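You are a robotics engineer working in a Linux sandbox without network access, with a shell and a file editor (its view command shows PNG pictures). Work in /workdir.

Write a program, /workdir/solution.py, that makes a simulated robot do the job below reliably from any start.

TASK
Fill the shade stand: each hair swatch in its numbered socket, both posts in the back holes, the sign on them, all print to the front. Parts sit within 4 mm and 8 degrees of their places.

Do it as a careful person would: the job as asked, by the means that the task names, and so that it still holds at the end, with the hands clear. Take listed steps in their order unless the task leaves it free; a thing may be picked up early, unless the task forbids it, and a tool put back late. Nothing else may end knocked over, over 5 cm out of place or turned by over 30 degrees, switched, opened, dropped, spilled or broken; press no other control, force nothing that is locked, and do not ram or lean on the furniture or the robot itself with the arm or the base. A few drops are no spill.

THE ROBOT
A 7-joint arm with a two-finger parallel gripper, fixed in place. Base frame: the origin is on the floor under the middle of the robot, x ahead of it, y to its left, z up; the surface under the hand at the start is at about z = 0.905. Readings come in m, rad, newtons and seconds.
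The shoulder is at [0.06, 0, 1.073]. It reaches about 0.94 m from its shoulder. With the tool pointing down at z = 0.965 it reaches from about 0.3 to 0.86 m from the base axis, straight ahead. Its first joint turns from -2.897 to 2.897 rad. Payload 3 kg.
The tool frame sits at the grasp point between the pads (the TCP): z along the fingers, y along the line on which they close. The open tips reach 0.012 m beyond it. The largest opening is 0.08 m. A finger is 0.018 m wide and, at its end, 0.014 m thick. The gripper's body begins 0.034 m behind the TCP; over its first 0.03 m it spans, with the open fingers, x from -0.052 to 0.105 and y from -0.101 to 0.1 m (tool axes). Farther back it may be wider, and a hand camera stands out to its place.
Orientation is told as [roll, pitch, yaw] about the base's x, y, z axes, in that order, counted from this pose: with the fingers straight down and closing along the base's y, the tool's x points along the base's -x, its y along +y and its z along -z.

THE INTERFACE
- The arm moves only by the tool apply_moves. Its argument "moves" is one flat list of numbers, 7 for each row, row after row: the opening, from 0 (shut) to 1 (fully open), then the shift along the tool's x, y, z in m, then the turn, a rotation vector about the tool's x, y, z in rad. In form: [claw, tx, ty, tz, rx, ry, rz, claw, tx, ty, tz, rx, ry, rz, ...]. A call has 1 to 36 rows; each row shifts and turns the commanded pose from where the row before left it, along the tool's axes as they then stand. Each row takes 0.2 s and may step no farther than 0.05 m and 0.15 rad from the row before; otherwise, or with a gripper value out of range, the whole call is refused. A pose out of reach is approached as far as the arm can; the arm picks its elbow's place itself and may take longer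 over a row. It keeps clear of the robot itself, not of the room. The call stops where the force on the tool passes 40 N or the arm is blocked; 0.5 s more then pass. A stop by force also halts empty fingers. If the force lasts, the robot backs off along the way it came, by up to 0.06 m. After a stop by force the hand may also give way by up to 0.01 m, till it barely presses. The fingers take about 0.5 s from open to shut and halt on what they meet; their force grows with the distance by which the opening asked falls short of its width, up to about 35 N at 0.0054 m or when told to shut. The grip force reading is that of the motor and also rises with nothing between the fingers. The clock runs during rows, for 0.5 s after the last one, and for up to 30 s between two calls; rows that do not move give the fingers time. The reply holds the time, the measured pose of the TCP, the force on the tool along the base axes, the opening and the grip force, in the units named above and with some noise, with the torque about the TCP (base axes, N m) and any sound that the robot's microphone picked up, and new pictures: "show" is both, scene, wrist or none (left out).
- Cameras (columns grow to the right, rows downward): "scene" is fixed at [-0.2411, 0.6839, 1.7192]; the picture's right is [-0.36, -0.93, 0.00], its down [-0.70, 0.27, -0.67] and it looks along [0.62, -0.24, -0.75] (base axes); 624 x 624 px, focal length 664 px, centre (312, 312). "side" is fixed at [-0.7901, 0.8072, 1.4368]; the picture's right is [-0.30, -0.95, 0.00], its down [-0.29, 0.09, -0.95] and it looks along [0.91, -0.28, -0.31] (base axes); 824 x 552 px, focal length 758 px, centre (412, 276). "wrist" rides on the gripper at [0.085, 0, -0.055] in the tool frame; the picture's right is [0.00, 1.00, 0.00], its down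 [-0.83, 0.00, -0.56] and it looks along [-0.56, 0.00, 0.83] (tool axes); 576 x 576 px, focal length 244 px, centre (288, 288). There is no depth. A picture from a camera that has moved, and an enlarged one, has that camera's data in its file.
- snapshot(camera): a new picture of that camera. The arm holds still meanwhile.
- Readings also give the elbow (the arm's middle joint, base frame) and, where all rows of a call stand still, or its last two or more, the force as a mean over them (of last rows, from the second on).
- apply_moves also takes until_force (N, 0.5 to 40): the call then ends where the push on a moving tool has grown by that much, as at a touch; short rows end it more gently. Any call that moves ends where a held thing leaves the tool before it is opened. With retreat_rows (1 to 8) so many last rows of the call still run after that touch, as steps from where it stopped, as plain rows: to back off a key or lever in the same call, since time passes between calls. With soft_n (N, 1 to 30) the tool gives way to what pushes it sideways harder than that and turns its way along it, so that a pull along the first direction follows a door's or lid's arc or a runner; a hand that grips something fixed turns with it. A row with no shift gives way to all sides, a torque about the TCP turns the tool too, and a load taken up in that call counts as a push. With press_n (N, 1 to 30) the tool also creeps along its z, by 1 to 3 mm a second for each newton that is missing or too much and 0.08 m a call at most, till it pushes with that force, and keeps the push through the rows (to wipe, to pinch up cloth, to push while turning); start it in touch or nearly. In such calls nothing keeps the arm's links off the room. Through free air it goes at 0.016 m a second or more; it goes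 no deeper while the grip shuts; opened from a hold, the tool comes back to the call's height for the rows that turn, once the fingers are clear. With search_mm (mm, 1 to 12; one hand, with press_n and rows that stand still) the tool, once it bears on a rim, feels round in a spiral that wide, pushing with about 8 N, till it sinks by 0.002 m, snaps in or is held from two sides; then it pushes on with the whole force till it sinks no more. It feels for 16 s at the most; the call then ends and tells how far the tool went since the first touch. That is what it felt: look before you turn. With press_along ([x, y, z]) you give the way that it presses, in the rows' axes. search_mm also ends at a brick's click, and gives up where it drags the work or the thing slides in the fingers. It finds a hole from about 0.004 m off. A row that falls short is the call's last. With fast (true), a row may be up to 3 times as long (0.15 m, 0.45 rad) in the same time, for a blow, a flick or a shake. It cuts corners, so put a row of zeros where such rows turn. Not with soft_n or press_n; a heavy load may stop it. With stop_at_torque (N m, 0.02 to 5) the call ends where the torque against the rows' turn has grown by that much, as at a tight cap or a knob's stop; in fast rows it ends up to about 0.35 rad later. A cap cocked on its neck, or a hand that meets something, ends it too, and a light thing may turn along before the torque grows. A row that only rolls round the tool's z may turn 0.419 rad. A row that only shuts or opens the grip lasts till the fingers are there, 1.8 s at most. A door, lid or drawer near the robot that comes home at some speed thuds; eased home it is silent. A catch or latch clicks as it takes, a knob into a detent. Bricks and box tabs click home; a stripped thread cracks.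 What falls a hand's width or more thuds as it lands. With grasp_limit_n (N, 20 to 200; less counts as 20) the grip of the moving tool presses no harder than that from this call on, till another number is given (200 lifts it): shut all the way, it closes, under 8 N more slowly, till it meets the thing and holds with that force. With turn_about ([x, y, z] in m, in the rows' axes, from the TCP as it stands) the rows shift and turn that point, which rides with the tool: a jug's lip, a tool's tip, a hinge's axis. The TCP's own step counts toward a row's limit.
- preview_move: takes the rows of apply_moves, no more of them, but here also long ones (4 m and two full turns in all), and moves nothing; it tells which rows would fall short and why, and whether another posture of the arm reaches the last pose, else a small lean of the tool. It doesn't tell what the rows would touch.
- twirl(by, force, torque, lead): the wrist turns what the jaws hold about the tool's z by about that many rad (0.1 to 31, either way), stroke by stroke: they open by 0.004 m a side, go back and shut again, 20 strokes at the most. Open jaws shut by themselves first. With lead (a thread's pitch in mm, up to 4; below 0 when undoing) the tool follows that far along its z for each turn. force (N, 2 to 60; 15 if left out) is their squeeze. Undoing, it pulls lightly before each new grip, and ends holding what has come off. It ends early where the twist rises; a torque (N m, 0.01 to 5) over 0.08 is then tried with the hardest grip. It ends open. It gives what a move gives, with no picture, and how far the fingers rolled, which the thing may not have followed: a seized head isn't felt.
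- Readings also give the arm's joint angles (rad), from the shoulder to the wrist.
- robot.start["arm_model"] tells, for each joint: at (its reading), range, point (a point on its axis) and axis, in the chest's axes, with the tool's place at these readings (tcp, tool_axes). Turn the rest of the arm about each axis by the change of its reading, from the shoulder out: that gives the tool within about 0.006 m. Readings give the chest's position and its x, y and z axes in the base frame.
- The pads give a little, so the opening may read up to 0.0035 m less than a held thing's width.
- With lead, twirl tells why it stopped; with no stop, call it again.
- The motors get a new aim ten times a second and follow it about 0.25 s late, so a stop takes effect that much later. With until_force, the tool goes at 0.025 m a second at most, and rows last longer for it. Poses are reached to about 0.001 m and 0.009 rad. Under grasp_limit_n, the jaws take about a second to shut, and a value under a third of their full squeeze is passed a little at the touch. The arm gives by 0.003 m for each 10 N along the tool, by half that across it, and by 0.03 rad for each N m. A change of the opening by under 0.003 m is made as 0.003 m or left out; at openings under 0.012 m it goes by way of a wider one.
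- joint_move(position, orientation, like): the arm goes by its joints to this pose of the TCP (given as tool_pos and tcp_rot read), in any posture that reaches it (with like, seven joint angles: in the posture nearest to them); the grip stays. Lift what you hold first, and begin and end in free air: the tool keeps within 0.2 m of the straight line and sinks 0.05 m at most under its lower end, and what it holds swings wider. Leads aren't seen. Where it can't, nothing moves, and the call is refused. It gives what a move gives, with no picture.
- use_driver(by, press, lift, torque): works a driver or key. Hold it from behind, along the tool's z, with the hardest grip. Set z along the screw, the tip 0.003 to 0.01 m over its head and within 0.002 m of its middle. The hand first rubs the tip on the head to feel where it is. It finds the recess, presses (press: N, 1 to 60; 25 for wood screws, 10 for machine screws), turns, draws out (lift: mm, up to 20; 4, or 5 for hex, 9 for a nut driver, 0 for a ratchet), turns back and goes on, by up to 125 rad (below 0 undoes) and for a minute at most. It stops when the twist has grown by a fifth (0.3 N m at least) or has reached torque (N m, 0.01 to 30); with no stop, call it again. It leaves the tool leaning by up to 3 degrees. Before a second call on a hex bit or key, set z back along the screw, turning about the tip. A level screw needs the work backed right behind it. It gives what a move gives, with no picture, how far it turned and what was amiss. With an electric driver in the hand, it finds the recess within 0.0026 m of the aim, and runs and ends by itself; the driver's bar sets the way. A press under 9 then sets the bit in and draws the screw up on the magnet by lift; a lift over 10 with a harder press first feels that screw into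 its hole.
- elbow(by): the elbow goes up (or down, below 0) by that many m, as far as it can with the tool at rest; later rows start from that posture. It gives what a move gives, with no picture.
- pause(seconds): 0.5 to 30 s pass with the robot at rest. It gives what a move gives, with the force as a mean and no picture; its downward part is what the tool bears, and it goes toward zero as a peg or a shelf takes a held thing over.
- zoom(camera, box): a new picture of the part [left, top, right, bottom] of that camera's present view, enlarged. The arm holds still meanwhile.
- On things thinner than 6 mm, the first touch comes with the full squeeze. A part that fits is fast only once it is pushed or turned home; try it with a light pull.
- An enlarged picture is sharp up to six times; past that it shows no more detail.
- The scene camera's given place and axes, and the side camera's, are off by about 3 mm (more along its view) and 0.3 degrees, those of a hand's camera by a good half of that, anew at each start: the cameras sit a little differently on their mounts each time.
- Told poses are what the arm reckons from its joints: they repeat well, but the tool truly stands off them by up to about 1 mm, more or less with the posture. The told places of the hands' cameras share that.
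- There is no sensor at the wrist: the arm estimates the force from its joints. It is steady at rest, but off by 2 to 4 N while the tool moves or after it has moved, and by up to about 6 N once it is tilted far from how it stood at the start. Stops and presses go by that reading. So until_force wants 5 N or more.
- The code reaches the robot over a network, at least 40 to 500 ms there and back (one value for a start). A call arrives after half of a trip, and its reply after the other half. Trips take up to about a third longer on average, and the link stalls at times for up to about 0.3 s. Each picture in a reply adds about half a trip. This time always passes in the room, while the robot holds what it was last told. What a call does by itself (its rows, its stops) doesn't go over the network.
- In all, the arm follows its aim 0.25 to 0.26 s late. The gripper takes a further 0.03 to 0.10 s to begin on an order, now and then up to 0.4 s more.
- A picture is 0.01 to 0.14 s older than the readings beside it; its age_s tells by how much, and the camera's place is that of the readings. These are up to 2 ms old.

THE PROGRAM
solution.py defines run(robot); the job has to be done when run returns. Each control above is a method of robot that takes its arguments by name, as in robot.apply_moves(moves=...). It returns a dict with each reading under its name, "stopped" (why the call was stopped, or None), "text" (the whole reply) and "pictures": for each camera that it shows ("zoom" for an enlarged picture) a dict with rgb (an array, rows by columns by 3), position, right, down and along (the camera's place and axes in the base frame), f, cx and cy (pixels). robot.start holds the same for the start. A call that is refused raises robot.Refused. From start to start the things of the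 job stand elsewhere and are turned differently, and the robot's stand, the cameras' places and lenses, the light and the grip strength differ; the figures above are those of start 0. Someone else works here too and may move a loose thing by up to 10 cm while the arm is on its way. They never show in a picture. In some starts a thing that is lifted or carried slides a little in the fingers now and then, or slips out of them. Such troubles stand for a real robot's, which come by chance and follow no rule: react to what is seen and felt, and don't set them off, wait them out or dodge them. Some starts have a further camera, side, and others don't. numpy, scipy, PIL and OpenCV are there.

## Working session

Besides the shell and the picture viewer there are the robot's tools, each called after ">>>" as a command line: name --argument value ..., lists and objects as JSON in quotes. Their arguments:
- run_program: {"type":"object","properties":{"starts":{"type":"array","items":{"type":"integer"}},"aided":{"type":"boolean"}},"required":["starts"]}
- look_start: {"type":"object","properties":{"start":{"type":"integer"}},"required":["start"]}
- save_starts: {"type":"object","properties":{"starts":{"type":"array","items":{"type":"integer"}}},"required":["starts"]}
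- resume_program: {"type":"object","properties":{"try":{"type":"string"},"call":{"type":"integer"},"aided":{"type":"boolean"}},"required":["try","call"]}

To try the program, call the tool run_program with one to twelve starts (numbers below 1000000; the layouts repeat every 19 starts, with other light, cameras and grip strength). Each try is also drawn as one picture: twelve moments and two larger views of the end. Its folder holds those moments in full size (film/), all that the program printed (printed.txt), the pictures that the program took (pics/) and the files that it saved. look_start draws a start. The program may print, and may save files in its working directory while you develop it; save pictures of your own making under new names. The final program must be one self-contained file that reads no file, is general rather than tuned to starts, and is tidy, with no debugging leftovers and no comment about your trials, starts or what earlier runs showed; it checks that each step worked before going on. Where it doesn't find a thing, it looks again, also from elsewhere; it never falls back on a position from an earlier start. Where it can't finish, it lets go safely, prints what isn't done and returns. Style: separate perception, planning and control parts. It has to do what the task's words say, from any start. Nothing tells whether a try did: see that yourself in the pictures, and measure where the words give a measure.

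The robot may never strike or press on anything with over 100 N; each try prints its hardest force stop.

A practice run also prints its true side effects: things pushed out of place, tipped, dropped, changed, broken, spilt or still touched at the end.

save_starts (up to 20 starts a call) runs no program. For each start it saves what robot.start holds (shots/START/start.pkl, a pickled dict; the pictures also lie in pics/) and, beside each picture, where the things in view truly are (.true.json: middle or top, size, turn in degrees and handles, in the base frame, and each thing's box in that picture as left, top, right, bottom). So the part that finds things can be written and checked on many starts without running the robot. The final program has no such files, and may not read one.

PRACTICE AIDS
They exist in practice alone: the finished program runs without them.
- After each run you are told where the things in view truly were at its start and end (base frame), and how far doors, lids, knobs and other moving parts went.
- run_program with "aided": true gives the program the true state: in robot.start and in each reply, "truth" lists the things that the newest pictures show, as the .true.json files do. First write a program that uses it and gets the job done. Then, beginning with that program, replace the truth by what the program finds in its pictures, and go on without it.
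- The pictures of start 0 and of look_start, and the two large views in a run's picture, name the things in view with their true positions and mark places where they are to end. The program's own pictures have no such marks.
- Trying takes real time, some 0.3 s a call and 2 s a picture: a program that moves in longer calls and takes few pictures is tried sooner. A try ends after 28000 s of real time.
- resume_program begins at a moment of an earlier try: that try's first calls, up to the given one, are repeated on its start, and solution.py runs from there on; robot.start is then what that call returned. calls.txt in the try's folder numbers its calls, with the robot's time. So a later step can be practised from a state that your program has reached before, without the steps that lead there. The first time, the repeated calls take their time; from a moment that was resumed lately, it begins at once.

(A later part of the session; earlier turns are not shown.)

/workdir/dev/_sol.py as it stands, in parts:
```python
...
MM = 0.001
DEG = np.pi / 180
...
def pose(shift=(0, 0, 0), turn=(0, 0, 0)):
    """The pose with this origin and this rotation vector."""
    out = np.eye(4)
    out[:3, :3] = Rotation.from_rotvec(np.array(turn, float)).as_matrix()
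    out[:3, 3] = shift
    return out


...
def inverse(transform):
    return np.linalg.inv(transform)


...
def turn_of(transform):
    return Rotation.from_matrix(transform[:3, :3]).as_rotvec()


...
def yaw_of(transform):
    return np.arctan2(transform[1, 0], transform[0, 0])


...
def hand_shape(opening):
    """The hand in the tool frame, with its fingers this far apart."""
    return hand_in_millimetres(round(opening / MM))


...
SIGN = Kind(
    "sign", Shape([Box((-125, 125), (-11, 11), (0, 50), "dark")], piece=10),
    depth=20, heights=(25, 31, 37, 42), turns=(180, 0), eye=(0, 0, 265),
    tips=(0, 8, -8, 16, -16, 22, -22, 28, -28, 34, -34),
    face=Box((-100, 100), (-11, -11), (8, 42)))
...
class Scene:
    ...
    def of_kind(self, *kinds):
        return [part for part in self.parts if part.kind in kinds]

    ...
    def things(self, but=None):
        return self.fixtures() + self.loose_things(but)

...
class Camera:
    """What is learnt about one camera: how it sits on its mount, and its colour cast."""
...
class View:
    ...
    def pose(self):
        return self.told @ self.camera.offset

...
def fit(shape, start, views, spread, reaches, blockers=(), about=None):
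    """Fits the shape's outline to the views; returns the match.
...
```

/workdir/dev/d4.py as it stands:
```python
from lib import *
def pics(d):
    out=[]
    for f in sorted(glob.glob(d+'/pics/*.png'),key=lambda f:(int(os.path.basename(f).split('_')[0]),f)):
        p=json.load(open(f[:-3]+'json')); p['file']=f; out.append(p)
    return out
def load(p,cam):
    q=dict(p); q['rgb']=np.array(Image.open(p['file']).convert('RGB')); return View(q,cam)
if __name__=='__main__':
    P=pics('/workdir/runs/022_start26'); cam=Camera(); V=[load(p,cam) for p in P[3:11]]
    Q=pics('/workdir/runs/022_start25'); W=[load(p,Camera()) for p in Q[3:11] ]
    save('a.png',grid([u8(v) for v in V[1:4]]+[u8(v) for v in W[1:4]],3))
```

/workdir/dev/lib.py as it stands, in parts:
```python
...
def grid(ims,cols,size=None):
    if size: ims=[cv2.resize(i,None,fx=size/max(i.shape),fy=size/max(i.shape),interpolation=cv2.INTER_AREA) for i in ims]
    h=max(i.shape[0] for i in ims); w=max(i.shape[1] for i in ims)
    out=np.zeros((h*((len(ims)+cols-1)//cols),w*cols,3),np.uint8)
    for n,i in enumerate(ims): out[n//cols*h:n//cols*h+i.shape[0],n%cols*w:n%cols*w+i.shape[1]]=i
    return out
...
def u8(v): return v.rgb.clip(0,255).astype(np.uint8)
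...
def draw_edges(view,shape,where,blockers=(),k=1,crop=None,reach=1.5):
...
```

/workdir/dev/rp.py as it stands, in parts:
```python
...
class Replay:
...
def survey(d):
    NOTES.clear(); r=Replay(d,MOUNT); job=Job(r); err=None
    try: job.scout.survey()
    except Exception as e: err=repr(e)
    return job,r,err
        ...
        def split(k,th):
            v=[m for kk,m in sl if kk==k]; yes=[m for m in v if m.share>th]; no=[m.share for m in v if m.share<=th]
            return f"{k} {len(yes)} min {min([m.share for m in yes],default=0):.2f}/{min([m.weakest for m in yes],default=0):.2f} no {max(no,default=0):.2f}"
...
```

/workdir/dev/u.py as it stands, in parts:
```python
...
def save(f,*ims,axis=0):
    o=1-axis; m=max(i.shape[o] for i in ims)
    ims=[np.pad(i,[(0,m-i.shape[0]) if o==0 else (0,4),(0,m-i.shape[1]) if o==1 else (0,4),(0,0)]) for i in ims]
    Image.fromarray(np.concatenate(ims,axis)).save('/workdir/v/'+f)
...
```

View /workdir/runs/023_start39/film.png

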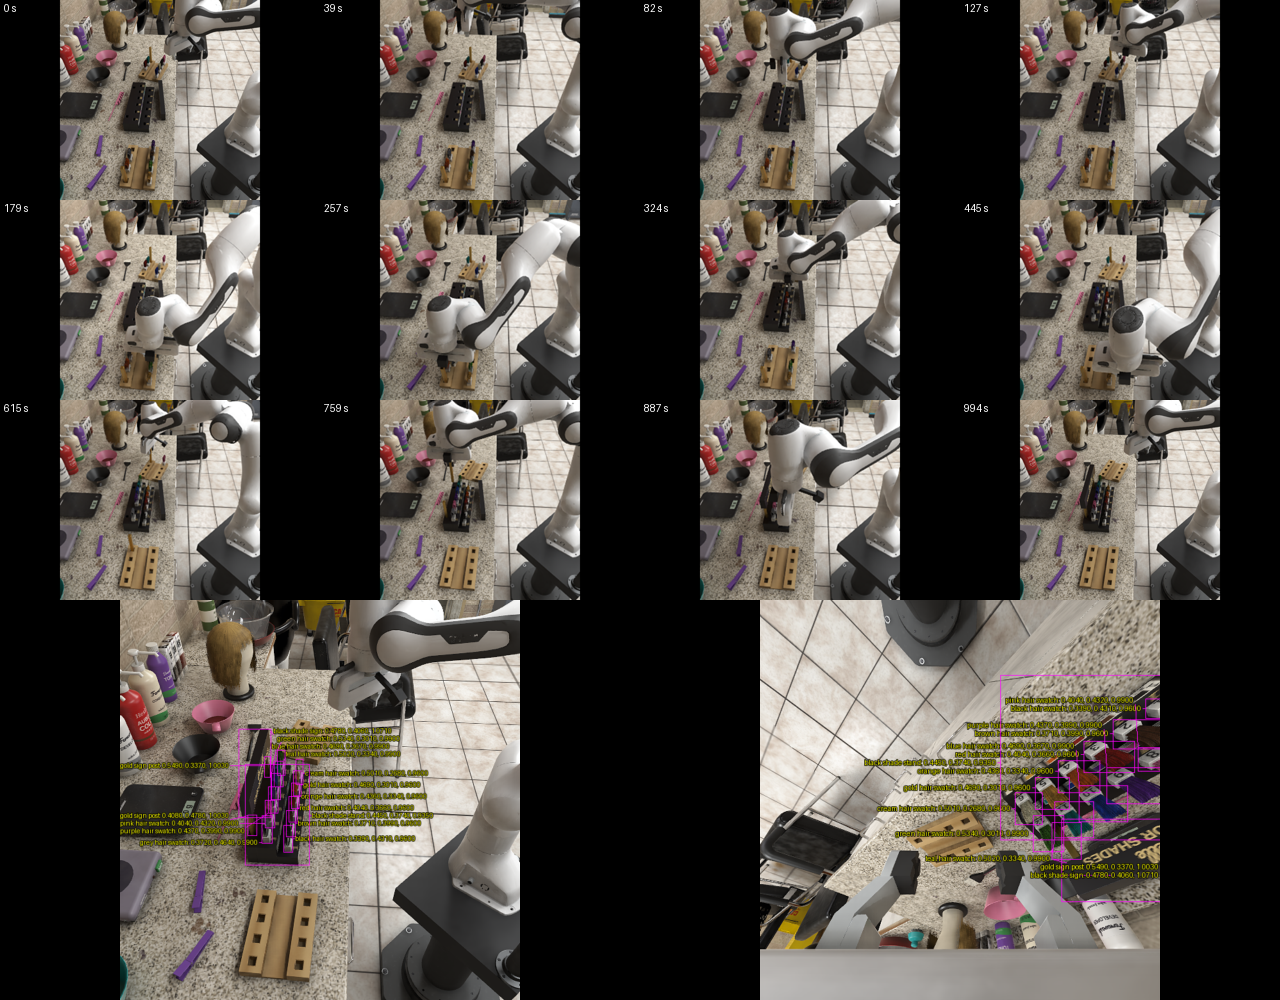

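```bash
cd /workdir; cat runs/023_start39/printed.txt; sed -n '440,620p' runs/023_start39/calls.txt | awk '{printf "%s:%s:%s ", $1,$2,substr($4,1,5)} END{print ""}'; ls runs/023_start39/pics | grep png | tail -60 | tr '\n' ' '; sed -n '/^HANDY/,$p' src/h_plan.py
```

```text
Not done: sign is not in its place.
440:735.3:snaps 441:735.8:previ 442:742.2:apply 443:742.4:zoom 444:743.2:previ 445:746.4:apply 446:746.7:snaps 447:749.5:apply 448:751.1:apply 449:753.9:apply 450:759.3:apply 451:759.7:snaps 452:762.5:apply 453:762.7:zoom 454:764.6:apply 455:765.6:apply 456:766.6:apply 457:770.6:apply 458:771.8:apply 459:772.8:apply 460:775.6:apply 461:776.6:apply 462:778.2:apply 463:780.0:apply 464:781.0:apply 465:781.5:snaps 466:781.9:previ 467:785.3:apply 468:785.6:zoom 469:786.6:previ 470:788.2:apply 471:788.5:zoom 472:790.5:previ 473:791.9:apply 474:792.2:zoom 475:795.9:previ 476:799.5:apply 477:799.8:snaps 478:802.6:apply 479:803.6:apply 480:804.6:apply 481:806.0:apply 482:810.8:apply 483:813.7:apply 484:814.0:snaps 485:816.6:apply 486:816.9:zoom 487:818.7:apply 488:819.8:apply 489:820.7:apply 490:824.1:apply 491:825.2:apply 492:826.2:apply 493:829.1:apply 494:830.1:apply 495:832.1:apply 496:834.0:apply 497:835.0:apply 498:835.3:snaps 499:835.8:previ 500:839.4:apply 501:839.7:zoom 502:840.7:previ 503:842.4:apply 504:842.6:zoom 505:843.6:previ 506:846.1:apply 507:846.4:zoom 508:846.9:previ 509:849.1:apply 510:849.4:zoom 511:849.9:previ 512:851.5:apply 513:851.9:zoom 514:852.5:previ 515:855.3:apply 516:855.5:snaps 517:856.0:previ 518:858.4:apply 519:858.7:snaps 520:859.1:previ 521:860.7:apply 522:861.0:snaps 523:873.3:previ 524:876.1:apply 525:876.4:zoom 526:876.9:previ 527:879.2:apply 528:879.6:zoom 529:880.4:previ 530:883.8:apply 531:884.0:zoom 532:885.4:elbow 533:885.7:previ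 534:887.2:apply 535:887.5:zoom 536:888.1:previ 537:891.7:apply 538:892.9:apply 539:893.3:zoom 540:893.8:previ 541:895.4:apply 542:895.8:zoom 543:896.3:previ 544:899.9:apply 545:900.1:zoom 546:900.6:previ 547:904.2:apply 548:904.5:snaps 549:905.0:previ 550:907.5:apply 551:907.8:snaps 552:908.3:previ 553:911.5:apply 554:912.5:apply 555:912.7:snaps 556:916.7:previ 557:921.5:apply 558:922.5:apply 559:922.8:snaps 560:923.2:previ 561:926.0:apply 562:926.3:snaps 563:926.7:previ 564:929.5:apply 565:929.9:snaps 566:933.7:previ 567:936.9:apply 568:937.2:zoom 569:937.6:previ 570:940.0:apply 571:940.2:zoom 572:940.8:previ 573:944.8:apply 574:945.1:zoom 575:945.5:previ 576:948.0:apply 577:948.3:zoom 578:948.8:previ 579:952.4:apply 580:952.7:zoom 581:953.2:previ 582:954.8:apply 583:955.1:zoom 584:955.5:previ 585:960.3:apply 586:962.4:apply 587:962.8:snaps 588:963.2:previ 589:965.6:apply 590:965.9:snaps 591:966.4:previ 592:968.8:apply 593:969.1:snaps 594:972.7:previ 595:977.5:apply 596:977.9:snaps 597:978.3:previ 598:982.0:apply 599:982.3:snaps 600:982.7:previ 601:985.8:apply 602:986.0:snaps 603:989.8:previ 604:993.5:apply 
419_wrist.png 421_zoom.png 431_wrist.png 435_zoom.png 438_wrist.png 443_wrist.png 445_zoom.png 455_wrist.png 458_zoom.png 461_zoom.png 465_zoom.png 468_wrist.png 475_wrist.png 477_zoom.png 489_wrist.png 492_zoom.png 495_wrist.png 501_wrist.png 503_zoom.png 515_wrist.png 518_zoom.png 521_zoom.png 524_zoom.png 528_wrist.png 535_wrist.png 537_zoom.png 549_wrist.png 552_zoom.png 556_zoom.png 559_zoom.png 562_zoom.png 565_zoom.png 568_wrist.png 571_wrist.png 574_wrist.png 577_zoom.png 580_zoom.png 583_zoom.png 588_zoom.png 592_zoom.png 595_zoom.png 598_zoom.png 601_wrist.png 604_wrist.png 608_wrist.png 612_wrist.png 615_wrist.png 618_wrist.png 622_zoom.png 625_zoom.png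 628_zoom.png 631_zoom.png 634_zoom.png 637_zoom.png 641_wrist.png 644_wrist.png 647_wrist.png 650_wrist.png 653_wrist.png 656_wrist.png HANDY = 5.5  # the highest cost of a transfer with a nearly upright hand and room to spare
PLAYS = np.array([24, 16, 10, 6, 34, 44, 56]) * MM  # how much wider than a part the fingers open
MARGINS, MARGIN_COSTS = np.array([1, 3, 7]) * MM, np.array([np.inf, 6, 2.5, 0])


@functools.cache
def grips_of(kind, upright):
    """All grips for a standing or a fallen part, with their costs and the tool's poses on the part."""
    grips, costs, takes = [], [], []
    steepest = 50 if upright else 130
    for (rank, height), turn, pitch, aside, tip in itertools.product(
            enumerate(kind.heights), kind.turns, np.arange(-steepest, steepest + 1, 5) * DEG,
            (0, 4, -4, 6.5, -6.5, 8.5, -8.5, 11, -11), kind.tips):
        bite = 10.5 * abs(np.sin(pitch)) + 9 * abs(np.cos(pitch)) - abs(aside)  # of the pads, past its middle
        if bite >= 1:
            sideways = abs(np.sin(turn)) > 0.5
            width = kind.width_at(height, X if sideways else Y)
            tool = upright_tool(apply(pose(turn=turn * Z), (aside * MM, 0, height)), turn, pitch)
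            edge = pose(-np.sign(tip) * width / 2 * Y)  # the closing fingers tip the part over this edge
            grips.append(Grip(inverse(tool), width))
            off_balance = abs(height - kind.shape.centre[2]) / (15 * MM)
            dislike = rank + 6 * sideways + 3 * (turn == 0) if upright else off_balance
            costs.append(dislike + abs(aside) / 2 + 3 * max(5 - bite, 0))
            takes.append(edge @ pose(turn=tip * X) @ inverse(edge) @ tool)
    return grips, np.array(costs), np.array(takes)


def margin_cost(gaps):
    return MARGIN_COSTS[np.searchsorted(MARGINS, gaps, side="right")]


def approach_of(tool):
    """Where the last stretch to a grip begins: above it, in the plane between the fingers."""
    return moved(tool, 42 * MM * unit(Z - tool[..., :3, 1] * tool[..., 2:3, 1]))


def best_openings(tools, wanted, width, own, solid):
    """For each pose of the tool: the opening that is clearest of the part `own` and all else, and its cost."""
    openings, costs = np.full(len(tools), width + PLAYS.min()), np.full(len(tools), np.inf)
    for play in PLAYS:
        opening, left = min(width + play, FULL_OPENING), np.nonzero(wanted & (costs > 0))[0]
        left = left[hand_gap(opening, tools[left], own) >= min(play / 4, 4 * MM)]
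        left = left[margin_cost(hand_gap(opening, tools[left], solid)) < costs[left]]
        gaps = [hand_gap(opening, end, solid) for end in (tools[left], approach_of(tools[left]))]
        cost = margin_cost(np.minimum(*gaps))
        openings[left[cost < costs[left]]] = opening
        costs[left] = np.minimum(cost, costs[left])
    return openings, costs


def carrying_route(part, grip, start, goal, solid):
    """The way from the tool pose `start` to the goal, or None if the part cannot be put there."""
    put = grip.tool_for(goal.pose)
    if not within_reach(put) or hand_gap(grip.width + 6 * MM, put, solid) < 0.5 * MM:
        return None
    for sag in (25 * MM, 5 * MM):  # room for the part to slide down in the fingers
        cargo = [(part.shape, grip.held), (part.shape, inverse(put) @ raised(goal.pose, -sag))]
        way = route(start, put, grip.width, solid, 10 * MM, cargo=cargo)
        if way:
            return way
    return None


def transfers(scene, part, goals, dearest=np.inf):
    """Ways to take the part and bring it to one of the goals, the handiest first."""
    if not goals:
        return
    solid, own = scene.solid(but=part), Solid([(part.shape, part.pose)])
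    grips, costs, takes = grips_of(part.kind, part.is_upright)
    takes = np.concatenate([part.pose @ same @ takes for same in part.kind.alike])
    grips, costs = grips * len(part.kind.alike), np.tile(costs, len(part.kind.alike))
    costs = costs + lean_of(takes) / (10 * DEG) + abs(roll_of(takes)) / (90 * DEG)
    for failed in part.failed_takes:
        costs += 3 * (np.abs(apply(takes, 0.04 * np.eye(3)) - apply(failed, 0.04 * np.eye(3))).max((1, 2)) < 10 * MM)
    usable = np.nonzero(within_reach(takes) & within_reach(raised(approach_of(takes), 10 * MM)) & (costs < dearest))[0]
    widths, options = np.array([grips[index].width for index in usable]), []
    for width in np.unique(widths):
        chosen = usable[widths == width]
        helds = np.array([grips[index].held for index in chosen])
        puts = np.array([goal.pose for goal in goals])[:, None] @ inverse(helds)
        in_reach = within_reach(puts)
        openings, taking = best_openings(takes[chosen], in_reach.any(0), width, own, solid)
        for rank in range(len(goals)):
            fits = np.nonzero(in_reach[rank] & np.isfinite(taking))[0]
            index, put = chosen[fits], puts[rank, fits]
            total = costs[index] + np.maximum(taking[fits], margin_cost(hand_gap(width + 6 * MM, put, solid)))
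            total += 1.5 * np.maximum(lean_of(put) - lean_of(takes[index]), 0) / (10 * DEG) + rank / 50
            options += [(total[i], index[i], openings[fits[i]], rank)
                        for i in np.argsort(total)[:12] if total[i] < dearest]
    for _, index, opening, rank in sorted(options):
        way = carrying_route(part, grips[index], takes[index], goals[rank], solid)
        if way:
            yield Transfer(grips[index], opening, takes[index], way, goals[rank])


def free_goals(scene, part, goals):
    """The goals that no other part is in the way of; the sign is meant to meet the posts."""
    others = [(other.shape, other.pose) for other in scene.parts if other is not part
              and other.pose is not None and (part.kind, other.kind, scene.is_home(other)) != (SIGN, POST, True)]
    return [goal for goal in goals if not others or Solid([(part.shape, goal.pose)]).clearance(Solid(others)) > MM]


def home_goals(scene, part):
    return free_goals(scene, part, [Goal(scene.stand @ pose(part.seat), part.kind.depth)])


def slot_goals(scene, part):
    """The empty slots of the holders, the nearest first; the sign can stand on their ridges."""
    goals = [Goal(holder @ pose(slot, turn * Z), 0 if part.kind is SIGN else SLOT_DEPTH)
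             for holder in scene.holders for slot in SLOTS_FOR[part.kind] for turn in (0, np.pi)]
    return free_goals(scene, part, sorted(goals, key=lambda goal: gap(goal.pose, part.last_seen)[0]))


def spare_goals(scene, part):
    """Empty slots of the holders, then empty seats of the stand, where the part can wait."""
    seats = [Goal(scene.stand @ pose(seat, turn * Z), part.kind.depth)
             for seat in SEATS_FOR[part.kind] for turn in (0, np.pi)]
    return slot_goals(scene, part) + free_goals(scene, part, seats)


def laid_flat(part):
    """The part's pose when it lies flat at the origin, along the y axis, with the same side up as now."""
    lying = max((pose(turn=np.pi / 2 * X) @ pose(turn=roll * DEG * Z) for roll in range(0, 360, 90)),
                key=lambda turned: turned[2] @ part.pose[2]) @ pose(-part.shape.centre)
    return raised(lying, -apply(lying, part.shape.corners)[:, 2].min())


def lying_goals(scene, part):
    """A pose on a holder or on the free counter from which a fallen part can be stood up."""
    spots = [scene.counter @ pose((x * MM, y * MM, 0), yaw * DEG * Z)
             for x in range(-480, 481, 60) for y in (-120, -55, 10) for yaw in range(0, 360, 45)]
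    spots += [holder @ pose((0, y * MM, RIDGE_Z), yaw * DEG * Z) for holder in scene.holders for y, yaw in RESTS]
    spots.sort(key=lambda spot: gap(spot, part.pose)[0] - 4 * min((inverse(scene.counter) @ spot)[1, 3], -55 * MM))
    lying = np.array(spots) @ laid_flat(part)
    gaps = Solid([(part.shape, np.eye(4))]).clearance(Solid(scene.things(but=part)), raised(lying, MM))
    on_holder = lying[:, 2, 3] > TABLE_Z + RIDGE_Z
    roomy = np.where(on_holder, gaps > 0, (gaps > 25 * MM) & (scene.beyond_free_strip(part, lying) < 0))
    tried = []
    for transfer in transfers(scene, part, [Goal(where, 0) for where in lying[roomy]]):
        if not any(goal is transfer.goal for goal in tried):
            tried.append(transfer.goal)
            with part.imagined_at(transfer.goal.pose):
                if can_move(scene, part, slot_goals(scene, part)):
                    return [transfer.goal]
    return []


def can_move(scene, part, goals, dearest=np.inf):
    return next(transfers(scene, part, goals, dearest), None) is not None


def drags(scene, part):
    """Ways to draw a low-lying part with the shut fingers to where they can get round it, the shortest first."""
    if apply(part.pose, part.shape.corners)[:, 2].min() > TABLE_Z + 8 * MM:
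        return
    solid, things = scene.solid(but=part), Solid(scene.things(but=part))
    ways = np.array([(np.cos(angle), np.sin(angle), 0) for angle in np.arange(0, 360, 5) * DEG])
    shifts = np.arange(0, 260, 10)[:, None, None] * MM * ways
    moves = poses(shifts.reshape(-1, 3), np.zeros((shifts.size // 3, 3))).reshape(*shifts.shape[:2], 4, 4)
    gaps = Solid([(part.shape, raised(part.pose, 3 * MM))]).clearance(things, moves)
    beyond = scene.beyond_free_strip(part, moves @ part.pose)
    passable = np.logical_and.accumulate((gaps > min(gaps[0, 0], 0) - MM) & (beyond < max(beyond[0, 0], 0) + MM))
    spot, along = apply(part.pose, part.shape.centre), np.arctan2(*part.pose[1::-1, 2])
    takes = moves[passable][:, None] @ np.array(
        [upright_tool((*spot[:2], TABLE_Z + 14 * MM), along + turn) for turn in (0, np.pi)])
    roomy = np.zeros_like(passable)
    roomy[passable] = ((hand_gap(46 * MM, takes, things) > 6 * MM) & within_reach(takes)).any(1)
    overs = apply(pose(spot, along * Z), np.array([(0, aside, 30) for aside in (0, 5, -5)]) * MM)
    touches = np.array([upright_tool(over, along + turn * DEG, pitch * DEG)
                        for over in overs for turn in range(0, 360, 30) for pitch in (0, 15, -15, 30, -30)])
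    for _ in range(30):
        touches = raised(touches, -np.maximum(hand_gap(0, touches, Solid([(part.shape, part.pose)])), 0)[:, None] / 2)
    ends = []
    for step, way in zip(*np.nonzero(roomy[2:] & roomy[1:-1])):
        shift, paths = shifts[step + 2, way], moves[:step + 3, way, None] @ touches
        if all(np.linalg.norm(shift - end) > 25 * MM for end in ends):
            paths = np.concatenate([paths, raised(paths[[0, -1]], 40 * MM)])
            costs = np.where(within_reach(paths), margin_cost(hand_gap(0, paths, solid)), np.inf).max(0)
            costs += lean_of(touches) / (10 * DEG) + abs(roll_of(touches)) / (90 * DEG)
            costs += np.linalg.norm(touches[:, :2, 3] - spot[:2], axis=1) / (3 * MM)
            if np.isfinite(costs.min()):
                ends.append(shift)
                yield Drag(part, touches[costs.argmin()], shift)


def elsewhere(part, goals):
    return [goal for goal in goals if gap(goal.pose, part.pose)[0] > 20 * MM]


def handy_home_move(scene, part):
    """Brings a part home with a nearly upright hand and room to spare."""
    goals = home_goals(scene, part)
    return can_move(scene, part, goals, HANDY) and Move(part, goals)


def home_move(scene, part):
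    goals = home_goals(scene, part)
    return can_move(scene, part, goals) and Move(part, goals)


def relay_move(scene, part):
    """Moves a standing part to a spare seat from which it can get home."""
    for goal in elsewhere(part, spare_goals(scene, part)):
        with part.imagined_at(goal.pose):
            helps = home_move(scene, part)
        if helps and can_move(scene, part, [goal]):
            return Move(part, [goal])
    return None


def standing_move(scene, part):
    """Stands a fallen part up in a slot of a holder, or else in any seat."""
    return next((Move(part, goals) for goals in (slot_goals(scene, part), spare_goals(scene, part))
                 if can_move(scene, part, goals)), None)


def laying_move(scene, part):
    """Lays a fallen part down where it can be gripped anew and stood up."""
    goals = lying_goals(scene, part)
    return goals and Move(part, goals)


def dragging_move(scene, part):
    """Draws a fallen part to where it can be picked up."""
    for drag in itertools.islice(drags(scene, part), 5):
        with part.imagined_at(dragged_pose(drag)):
            if standing_move(scene, part) or laying_move(scene, part):
                return drag
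    return None


def dragged_pose(drag):
    part = drag.part
    middle, heading = apply(part.pose, part.shape.centre) + drag.shift, np.arctan2(*part.pose[1::-1, 2])
    return pose((*middle[:2], TABLE_Z), (heading + np.pi / 2) * Z) @ laid_flat(part)


def parking_move(scene, part):
    """Moves a post to another slot, after which the part is handy to take."""
    for post in scene.of_kind(POST):
        movable = post is not part and post.tries <= 2 and post.pose is not None and not scene.is_home(post)
        if not movable or gap(post.pose, part.pose)[0] > 0.15:
            continue
        for goal in elsewhere(post, slot_goals(scene, post)):
            with post.imagined_at(goal.pose):
                helps = handy_home_move(scene, part)
            if helps and can_move(scene, post, [goal], HANDY):
                return Move(post, [goal])
    return None


def clearing_move(scene, part):
    """Moves a standing part that keeps the hand from this one, or from its seat, to a far slot."""
    spots = [apply(part.pose, part.shape.centre)] + [apply(scene.stand, part.seat)] * part.is_upright
    next_steps = [home_move] if part.is_upright else [standing_move, laying_move, dragging_move]

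    def distance(other, where):
        return other.shape.distance(apply(inverse(where), np.array(spots))).min()

    def helps(blockers):
        with contextlib.ExitStack() as stack:
            for blocker in blockers:
                stack.enter_context(blocker.imagined_at(None))
            return any(step(scene, part) for step in next_steps)

    blockers = [other for other in scene.parts if other is not part and other.pose is not None
                and other.is_upright and other.tries < 4 and distance(other, other.pose) < 0.11]
    if not blockers or not helps(blockers):
        return None
    for blocker in sorted(blockers, key=lambda other: -distance(other, other.pose)):
        if helps([other for other in blockers if other is not blocker]):
            blockers.remove(blocker)
    for blocker in blockers:
        goals = [goal for goal in slot_goals(scene, blocker) if distance(blocker, goal.pose) > 0.13]
        if can_move(scene, blocker, goals):
            blocker.makes_way_for = part
            return Move(blocker, goals)
    return None


def next_move(scene, parts):
    """The next move or drag that helps all these parts get home; None if there is none."""
    fallen = [part for part in parts if not part.is_upright]

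    def waits(part):  # at home it would be in the hand's way to the socket before it, or to another part
        before = [other for other in parts if other.kind is part.kind is SWATCH
                  and other.seat[0] == part.seat[0] and other.seat[1] < part.seat[1]]
        seat = apply(scene.stand, part.seat)
        beside = [other for other in fallen if other.shape.distance(apply(inverse(other.pose), seat)) < 0.1]
        return bool(before or beside) or part.makes_way_for in parts

    ready = [part for part in parts if part.is_upright and not waits(part)]
    waiting = [part for part in parts if part.is_upright and waits(part)]
    for move_of, group in (
            (standing_move, fallen), (handy_home_move, ready), (parking_move, ready), (home_move, ready),
            (laying_move, fallen), (dragging_move, fallen), (relay_move, ready), (clearing_move, fallen + ready),
            (handy_home_move, waiting), (parking_move, waiting), (home_move, waiting), (relay_move, waiting)):
        for part in group:
            move = move_of(scene, part)
            if move:
                return move
    return None
```

```bash
cd /workdir/dev; cat rp.py; cat > h3.py <<'E'
from d4 import *
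P=pics('/workdir/runs/023_start39'); F={int(os.path.basename(p['file']).split('_')[0]):p for p in P}
cam=Camera()
save('a.png',grid([u8(load(F[i],cam)) for i in (537,549,552,556,559,562)],3,520))
E
python h3.py
```

```text
"""replay the survey on a run's saved pictures"""
from d4 import *
class Replay:
    class Refused(Exception): pass
    def __init__(s,d,mount):
        P=pics(d); first=[p for p in P if os.path.basename(p['file']).startswith('000')]; s.P=P[len(first):]; s.n=0
        pictures={os.path.basename(p['file'])[4:-4]:s.pic(p) for p in first}
        s.T=View(pictures['wrist'],Camera()).told@inverse(mount); s.start=dict(s.read(),pictures=pictures)
    def pic(s,p): return dict(p,rgb=np.array(Image.open(p['file']).convert('RGB')))
    def read(s): return {'tool_pos':s.T[:3,3].copy(),'tcp_rot':Rotation.from_matrix((s.T@inverse(TOOL_DOWN))[:3,:3]).as_euler('xyz'),'width':0.08,'stopped':None,'joint angles':[0]*7}
    def preview_move(s,**k): return {}
    def apply_moves(s,moves,**k):
        for r in np.reshape(moves,(-1,7)): s.T=s.T@pose(r[1:4],r[4:7])
        return s.read()
    def zoom(s,**k): s.n+=1; p=s.pic(s.P[s.n-1]); return {'pictures':{'zoom':p,'wrist':p}}
    snapshot=zoom
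MOUNT=Run('020_start0').mount
NOTES=[]
def wrap(name,show):
    old=getattr(S,name)
    def new(*a,**k):
        o=old(*a,**k); NOTES.append((name,sys._getframe(1).f_code.co_name,show(a,o))); return o
    setattr(S,name,new)
nm={id(SWATCH.shape):'swatch',id(POST.shape):'post',id(SIGN.shape):'sign',id(HOLDER):'holder',id(STAND):'stand'}
wrap('fit',lambda a,o:(nm[id(a[0])],o)); wrap('fit_standing',lambda a,o:(nm[id(a[0])],o,a[1])); wrap('calibrate',lambda a,o:o)
wrap('face_picture',lambda a,o:o)
_rf=Scout.read_front
def rf(self,part,view=None):
    n=len(NOTES); _rf(self,part,view); part.crops=getattr(part,'crops',[])+[k[2] for k in NOTES[n:] if k[0]=='face_picture']
Scout.read_front=rf
def survey(d):
    NOTES.clear(); r=Replay(d,MOUNT); job=Job(r); err=None
    try: job.scout.survey()
    except Exception as e: err=repr(e)
    return job,r,err
if __name__=='__main__':
    out={}
    for d in sorted(sum((glob.glob('/workdir/runs/'+a) for a in sys.argv[2:]),[])):
        job,r,err=survey(d); sc=job.scene; N=list(NOTES); f=lambda m:f'{m.share:.2f}/{m.weakest:.2f}'
        fs=[f"{n[2][0][0]}{f(n[2][1])}({gap(n[2][1].pose,n[2][2])[0]/MM:.0f})" for n in N if n[0]=='fit_standing']
        fs=[f"above {f(n[2][1])}({gap(n[2][1].pose,sc.stand)[0]/MM:.0f})" for n in N if 0]+[f"above {f(n[2])}({gap(n[2].pose,sc.stand)[0]/MM:.0f})" for n in N if n[0]=='calibrate'][:1]+fs
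        sl=[n[2] for n in N if n[:2]==('fit','read_holder')]
        def split(k,th):
            v=[m for kk,m in sl if kk==k]; yes=[m for m in v if m.share>th]; no=[m.share for m in v if m.share<=th]
            return f"{k} {len(yes)} min {min([m.share for m in yes],default=0):.2f}/{min([m.weakest for m in yes],default=0):.2f} no {max(no,default=0):.2f}"
        sw=sc.of_kind(SWATCH); order=''
        if sw and job.scout.numerals:
            B=np.array(job.scout.numerals); Lk=unit(np.array([np.mean(p.prints,0) for p in sw])-B.mean(0))@unit(B-B.mean(0)).T
            if len(sw)==12: order=f"like {np.diag(Lk).min():.2f} margin {(np.diag(Lk)-(Lk-9*np.eye(12)).max(1)).min():.2f} "+''.join(str(int((inverse(sc.stand)@p.pose)[0,3]>0)) for p in sw)
        print(os.path.basename(d),err or '',r.n,' '.join(fs),'cal',[f(n[2]) for n in N if n[0]=='calibrate'],split('swatch',.45),split('post',.65),'sign',[f(n[2][1]) for n in N if n[:2]==('fit','match')][-1:],order,flush=True)
        out[os.path.basename(d)]=dict(faces=[n[2] for n in N if n[0]=='face_picture'],order=[(p.name,p.prints) for p in sw],clips={p.name:p.crops for p in sw if hasattr(p,'crops')},ok=r.n<=20 and order.endswith('101001010110'))
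    pickle.dump(out,open(sys.argv[1],'wb'))
```

View /workdir/dev/a.png

```text
The path /workdir/dev/a.png does not exist. Please provide a valid path.
```

```bash
cd /workdir/dev; cat u.py; ls -t /workdir/*.png /tmp/*.png /workdir/dev/*/a.png 2>/dev/null | head
```

```text
import sys; sys.path.insert(0,'/workdir/dev')
from base import *
import cv2
def L(f):
    d=pickle.load(open(f,'rb')); return list(d['pictures'].values())[0]
def LP(png):
    d=json.load(open(png[:-4]+'.json')); d={k:(np.array(v) if isinstance(v,list) else v) for k,v in d.items()}
    d['rgb']=np.array(Image.open(png).convert('RGB')); return d
def ortho(pic,O,U,V,ur,vr,res,grid=10,gamma=1.0):
    us=np.arange(ur[0],ur[1],res); vs=np.arange(vr[1],vr[0],-res)
    P=np.array(O)+us[None,:,None]*np.array(U)/1000+vs[:,None,None]*np.array(V)/1000
    q=proj(pic,P).astype(np.float32)-0.5
    im=cv2.remap(pic['rgb'],q[...,0],q[...,1],cv2.INTER_CUBIC)
    im=(255*(im/255.)**gamma).astype(np.uint8)
    if grid:
        for u in np.arange(np.ceil(ur[0]/grid)*grid,ur[1],grid):
            x=int(round((u-ur[0])/res)); im[::4,min(x,im.shape[1]-1)]=(0,255,255); cv2.putText(im,f'{u:.0f}',(x+2,12),0,0.35,(255,255,0))
        for v in np.arange(np.ceil(vr[0]/grid)*grid,vr[1],grid):
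            y=int(round((vr[1]-v)/res)); im[min(y,im.shape[0]-1),::4]=(0,255,255); cv2.putText(im,f'{v:.0f}',(2,y-2),0,0.35,(255,255,0))
    return im
def save(f,*ims,axis=0):
    o=1-axis; m=max(i.shape[o] for i in ims)
    ims=[np.pad(i,[(0,m-i.shape[0]) if o==0 else (0,4),(0,m-i.shape[1]) if o==1 else (0,4),(0,0)]) for i in ims]
    Image.fromarray(np.concatenate(ims,axis)).save('/workdir/v/'+f)
def ray(pic,x,y):
    d=pic['along']+pic['right']*(x-pic['cx'])/pic['f']+pic['down']*(y-pic['cy'])/pic['f']; return d/np.linalg.norm(d)
```

View /workdir/v/a.png

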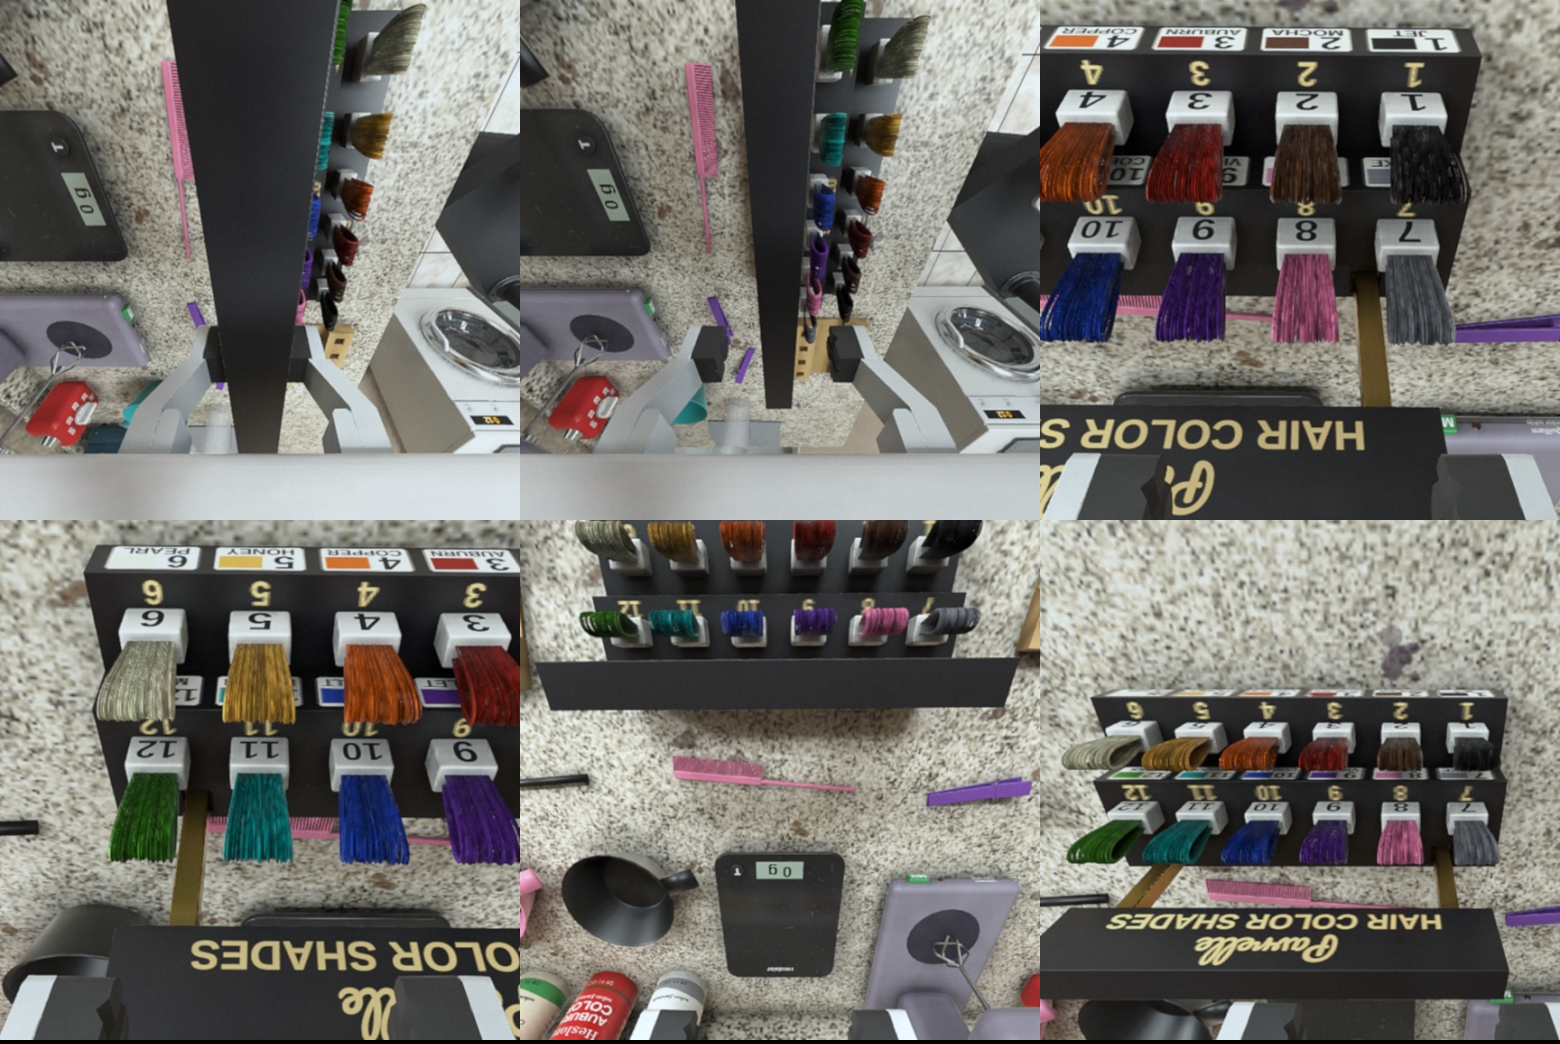

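```bash
cd /workdir/dev; cat > h4.py <<'E'
from rp import *
d='/workdir/runs/023_start39'
job,r,err=survey(d); sc=job.scene; cam=job.scout.eyes.cameras['wrist']; print(err,sc.stand[:3,3],yaw_of(sc.stand)/DEG)
P=pics(d); F={int(os.path.basename(p['file']).split('_')[0]):p for p in P}
for p in sc.parts: p.pose=sc.stand@pose(p.seat)
sign=sc.of_kind(SIGN)[0]
def V(i):
    v=load(F[i],cam); v.hand=(hand_shape(0.04),v.told@inverse(job.scout.eyes.mount)); return v
ims=[]
for ids in ([559],[552,556,559],[559,562,565]):
  vs=[V(i) for i in ids]
  for spread in ((2.5,2.5,.4,.4,.4,2.5),(2.5,2.5,2,4,1,2.5)):
    m=fit(SIGN.shape,sign.pose,vs,spread,(4,2.5,1.5,1),sc.things(but=sign)); D=inverse(sign.pose@pose(SIGN.shape.centre))@m.pose@pose(SIGN.shape.centre)
    print(ids,spread,D[:3,3]/MM,turn_of(D)/DEG,m[1:])
    if ids==[559]: ims.append(draw_edges(vs[0],SIGN.shape,m.pose,sc.things(but=sign),2,60))
save('a.png',*ims)
E
python h4.py
```

```text
Setback('no place to look from is in reach') [0.443 0.374 0.905] -45.05057435262162Traceback (most recent call last):
  File "/workdir/dev/h4.py", line 6, in <module>
    sign=sc.of_kind(SIGN)[0]
         ~~~~~~~~~~~~~~~~^^^
IndexError: list index out of range
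```

View /workdir/v/a.png

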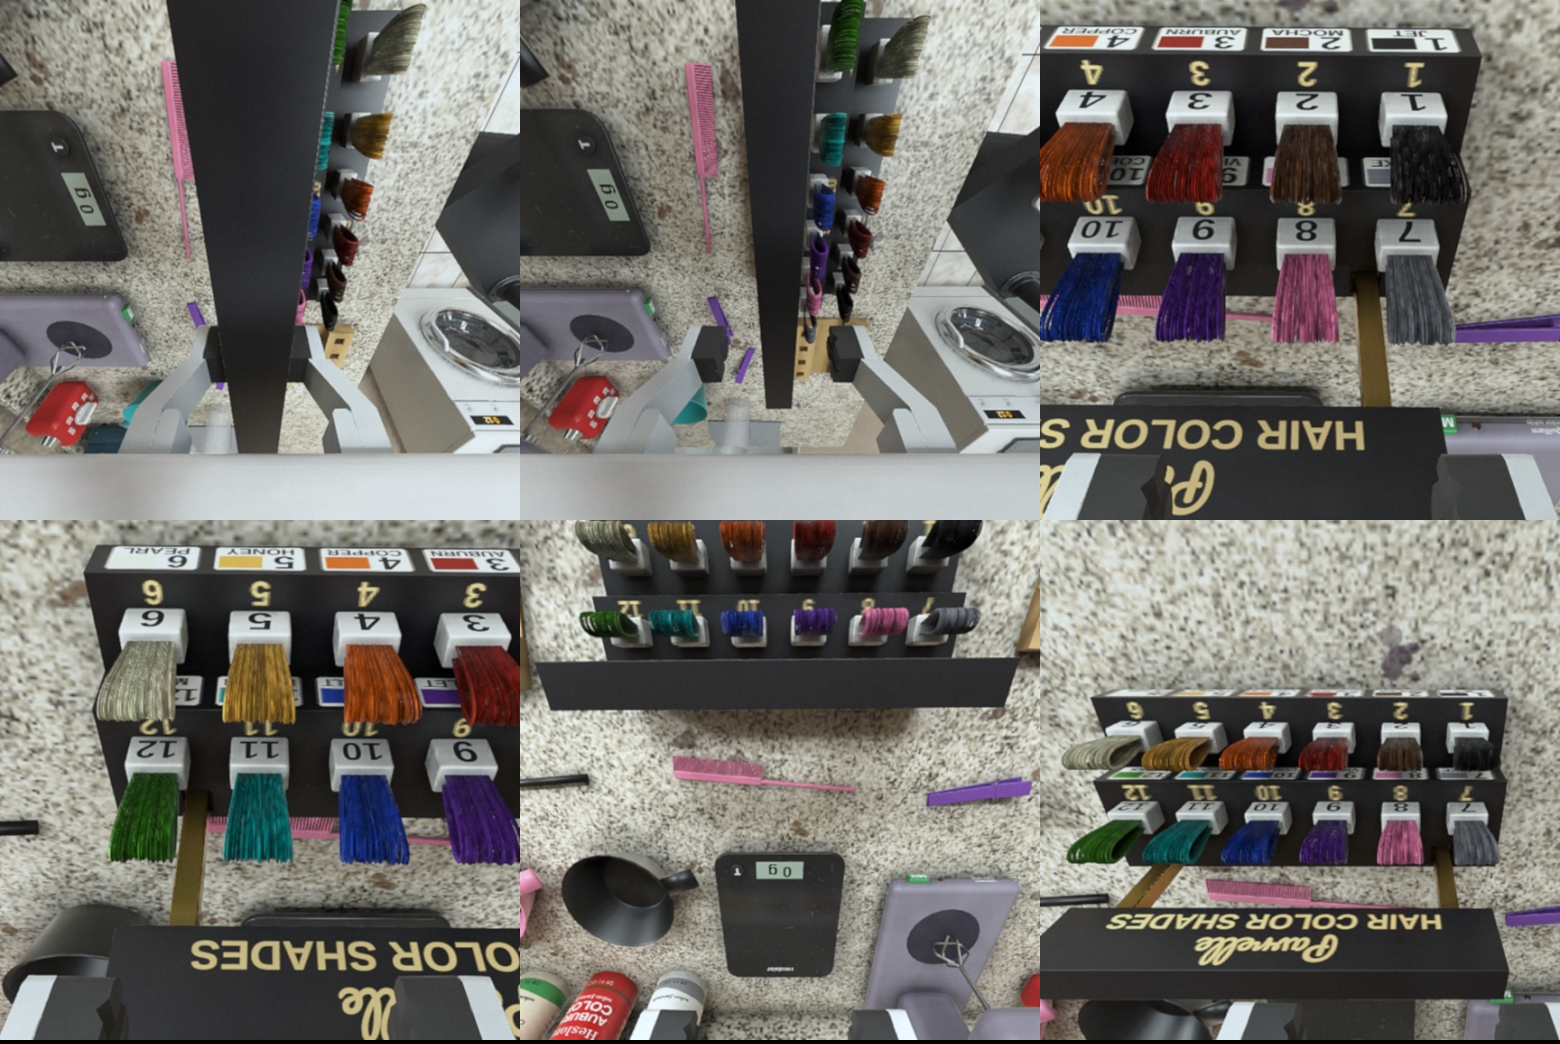

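```bash
cd /workdir/dev; sed -n '1,110p' ../runs/023_start39/calls.txt | awk '{printf "%s:%s:%s ", $1,$2,substr($4,1,5)} END{print ""}'; cat > h3.py <<'E'
from d4 import *
P=pics('/workdir/runs/023_start39')
cam=Camera()
print([os.path.basename(p['file']) for p in P[:32]])
save('a.png',grid([u8(load(p,cam)) for p in P[:30]],6,260))
E
python h3.py; python rp.py /tmp/o.pkl '023_start*'
```

```text
1:4.5:previ 2:6.8:apply 3:7.1:zoom 4:8.3:previ 5:10.1:apply 6:10.4:zoom 7:10.8:previ 8:12.4:apply 9:12.7:zoom 10:13.2:previ 11:14.8:apply 12:15.1:zoom 13:15.6:previ 14:17.3:apply 15:17.7:zoom 16:18.1:previ 17:21.4:apply 18:21.6:zoom 19:22.1:previ 20:23.8:apply 21:24.1:zoom 22:24.5:previ 23:26.6:apply 24:26.8:zoom 25:27.7:previ 26:32.1:apply 27:32.5:snaps 28:33.0:previ 29:35.4:apply 30:35.7:snaps 31:36.2:previ 32:38.8:apply 33:39.1:snaps 34:48.7:previ 35:52.9:apply 36:53.2:zoom 37:53.6:previ 38:55.4:apply 39:55.7:zoom 40:57.4:previ 41:61.8:apply 42:62.9:apply 43:63.2:zoom 44:63.6:previ 45:65.3:apply 46:65.6:zoom 47:71.1:previ 48:74.3:apply 49:74.6:zoom 50:75.4:previ 51:76.8:apply 52:77.1:zoom 53:77.6:previ 54:78.9:apply 55:79.2:zoom 56:80.2:previ 57:82.1:apply 58:82.5:zoom 59:83.0:previ 60:86.2:apply 61:87.2:apply 62:87.5:snaps 63:88.0:previ 64:90.8:apply 65:91.1:snaps 66:91.6:previ 67:94.4:apply 68:94.7:snaps 69:108.0:previ 70:111.6:apply 71:112.6:apply 72:112.9:zoom 73:113.7:previ 74:115.0:apply 75:115.3:zoom 76:115.8:previ 77:117.8:apply 78:118.1:zoom 79:119.0:previ 80:120.2:apply 81:120.5:zoom 82:121.1:previ 83:122.9:apply 84:123.2:zoom 85:124.2:previ 86:127.0:apply 87:127.3:zoom 88:128.8:previ 89:130.6:apply 90:131.0:snaps 91:133.8:apply 92:134.8:apply 93:136.0:apply 94:139.2:apply 95:144.9:apply 96:145.2:snaps 97:150.6:apply 98:150.9:zoom 99:152.9:apply 100:156.1:apply 101:157.2:apply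 102:158.2:apply 103:161.0:apply 104:162.0:apply 105:163.6:apply 106:165.4:apply 107:166.4:apply 108:166.7:snaps 109:167.4:previ 110:170.1:apply 
['000_scene.png', '000_side.png', '000_wrist.png', '004_zoom.png', '007_zoom.png', '011_zoom.png', '014_zoom.png', '017_zoom.png', '021_zoom.png', '025_zoom.png', '028_zoom.png', '032_wrist.png', '035_wrist.png', '039_wrist.png', '043_zoom.png', '047_zoom.png', '052_zoom.png', '055_zoom.png', '059_zoom.png', '063_zoom.png', '066_zoom.png', '070_zoom.png', '075_wrist.png', '078_wrist.png', '082_wrist.png', '087_zoom.png', '091_zoom.png', '094_zoom.png', '098_zoom.png', '101_zoom.png', '105_zoom.png', '108_wrist.png']
023_start31  18 above 0.74/0.59(1) h0.93/0.92(2) h0.91/0.81(2) cal ['0.74/0.59', '0.76/0.62'] swatch 12 min 0.90/0.84 no 0.03 post 2 min 0.98/0.97 no 0.16 sign ['0.65/0.59'] like 0.60 margin 0.13 101001010110
023_start32  18 above 0.74/0.59(1) h0.68/0.45(2) h0.91/0.81(1) cal ['0.74/0.59', '0.79/0.67'] swatch 12 min 0.86/0.79 no 0.06 post 2 min 0.96/0.96 no 0.29 sign ['0.69/0.63'] like 0.62 margin 0.10 101001010110
023_start33 KeyError('scene') 2 above 0.12/0.04(67) cal ['0.12/0.04'] swatch 0 min 0.00/0.00 no 0.00 post 0 min 0.00/0.00 no 0.00 sign [] 
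023_start34  18 above 0.73/0.56(1) h0.91/0.81(2) h0.71/0.45(4) cal ['0.73/0.56', '0.80/0.70'] swatch 12 min 0.88/0.83 no 0.03 post 2 min 0.96/0.95 no 0.20 sign ['0.67/0.61'] like 0.61 margin 0.15 101001010110
023_start35  18 above 0.72/0.56(2) h0.48/0.23(1) h0.67/0.55(1) cal ['0.72/0.56', '0.79/0.70'] swatch 12 min 0.51/0.46 no 0.00 post 2 min 0.96/0.31 no 0.31 sign ['0.72/0.67'] like 0.63 margin 0.15 101001010110
023_start36  18 above 0.74/0.59(1) h0.91/0.80(1) h0.96/0.95(1) cal ['0.74/0.59', '0.78/0.61'] swatch 12 min 0.89/0.80 no 0.07 post 2 min 1.00/1.00 no 0.32 sign ['0.72/0.68'] like 0.59 margin 0.17 101001010110
023_start37  18 above 0.74/0.59(0) h0.64/0.43(2) h0.91/0.88(3) cal ['0.74/0.59', '0.79/0.68'] swatch 12 min 0.86/0.81 no 0.03 post 2 min 0.96/0.51 no 0.31 sign ['0.65/0.59'] like 0.66 margin 0.16 101001010110
023_start38  18 above 0.74/0.58(1) h0.91/0.79(3) h0.66/0.43(3) cal ['0.74/0.58', '0.80/0.70'] swatch 12 min 0.90/0.86 no 0.06 post 2 min 0.96/0.95 no 0.35 sign ['0.69/0.63'] like 0.69 margin 0.18 101001010110
023_start39 Setback('no place to look from is in reach') 24 above 0.73/0.58(3) h0.62/0.43(0) h0.58/0.42(2) cal ['0.73/0.58', '0.77/0.64'] swatch 12 min 0.79/0.64 no 0.06 post 2 min 0.96/0.94 no 0.33 sign ['0.61/0.17'] like -0.43 margin -1.36 000000111111
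023_start45  18 above 0.74/0.58(1) h0.93/0.87(2) h0.91/0.81(3) cal ['0.74/0.58', '0.82/0.65'] swatch 12 min 0.89/0.85 no 0.03 post 2 min 0.96/0.31 no 0.27 sign ['0.67/0.61'] like 0.67 margin 0.18 101001010110
```

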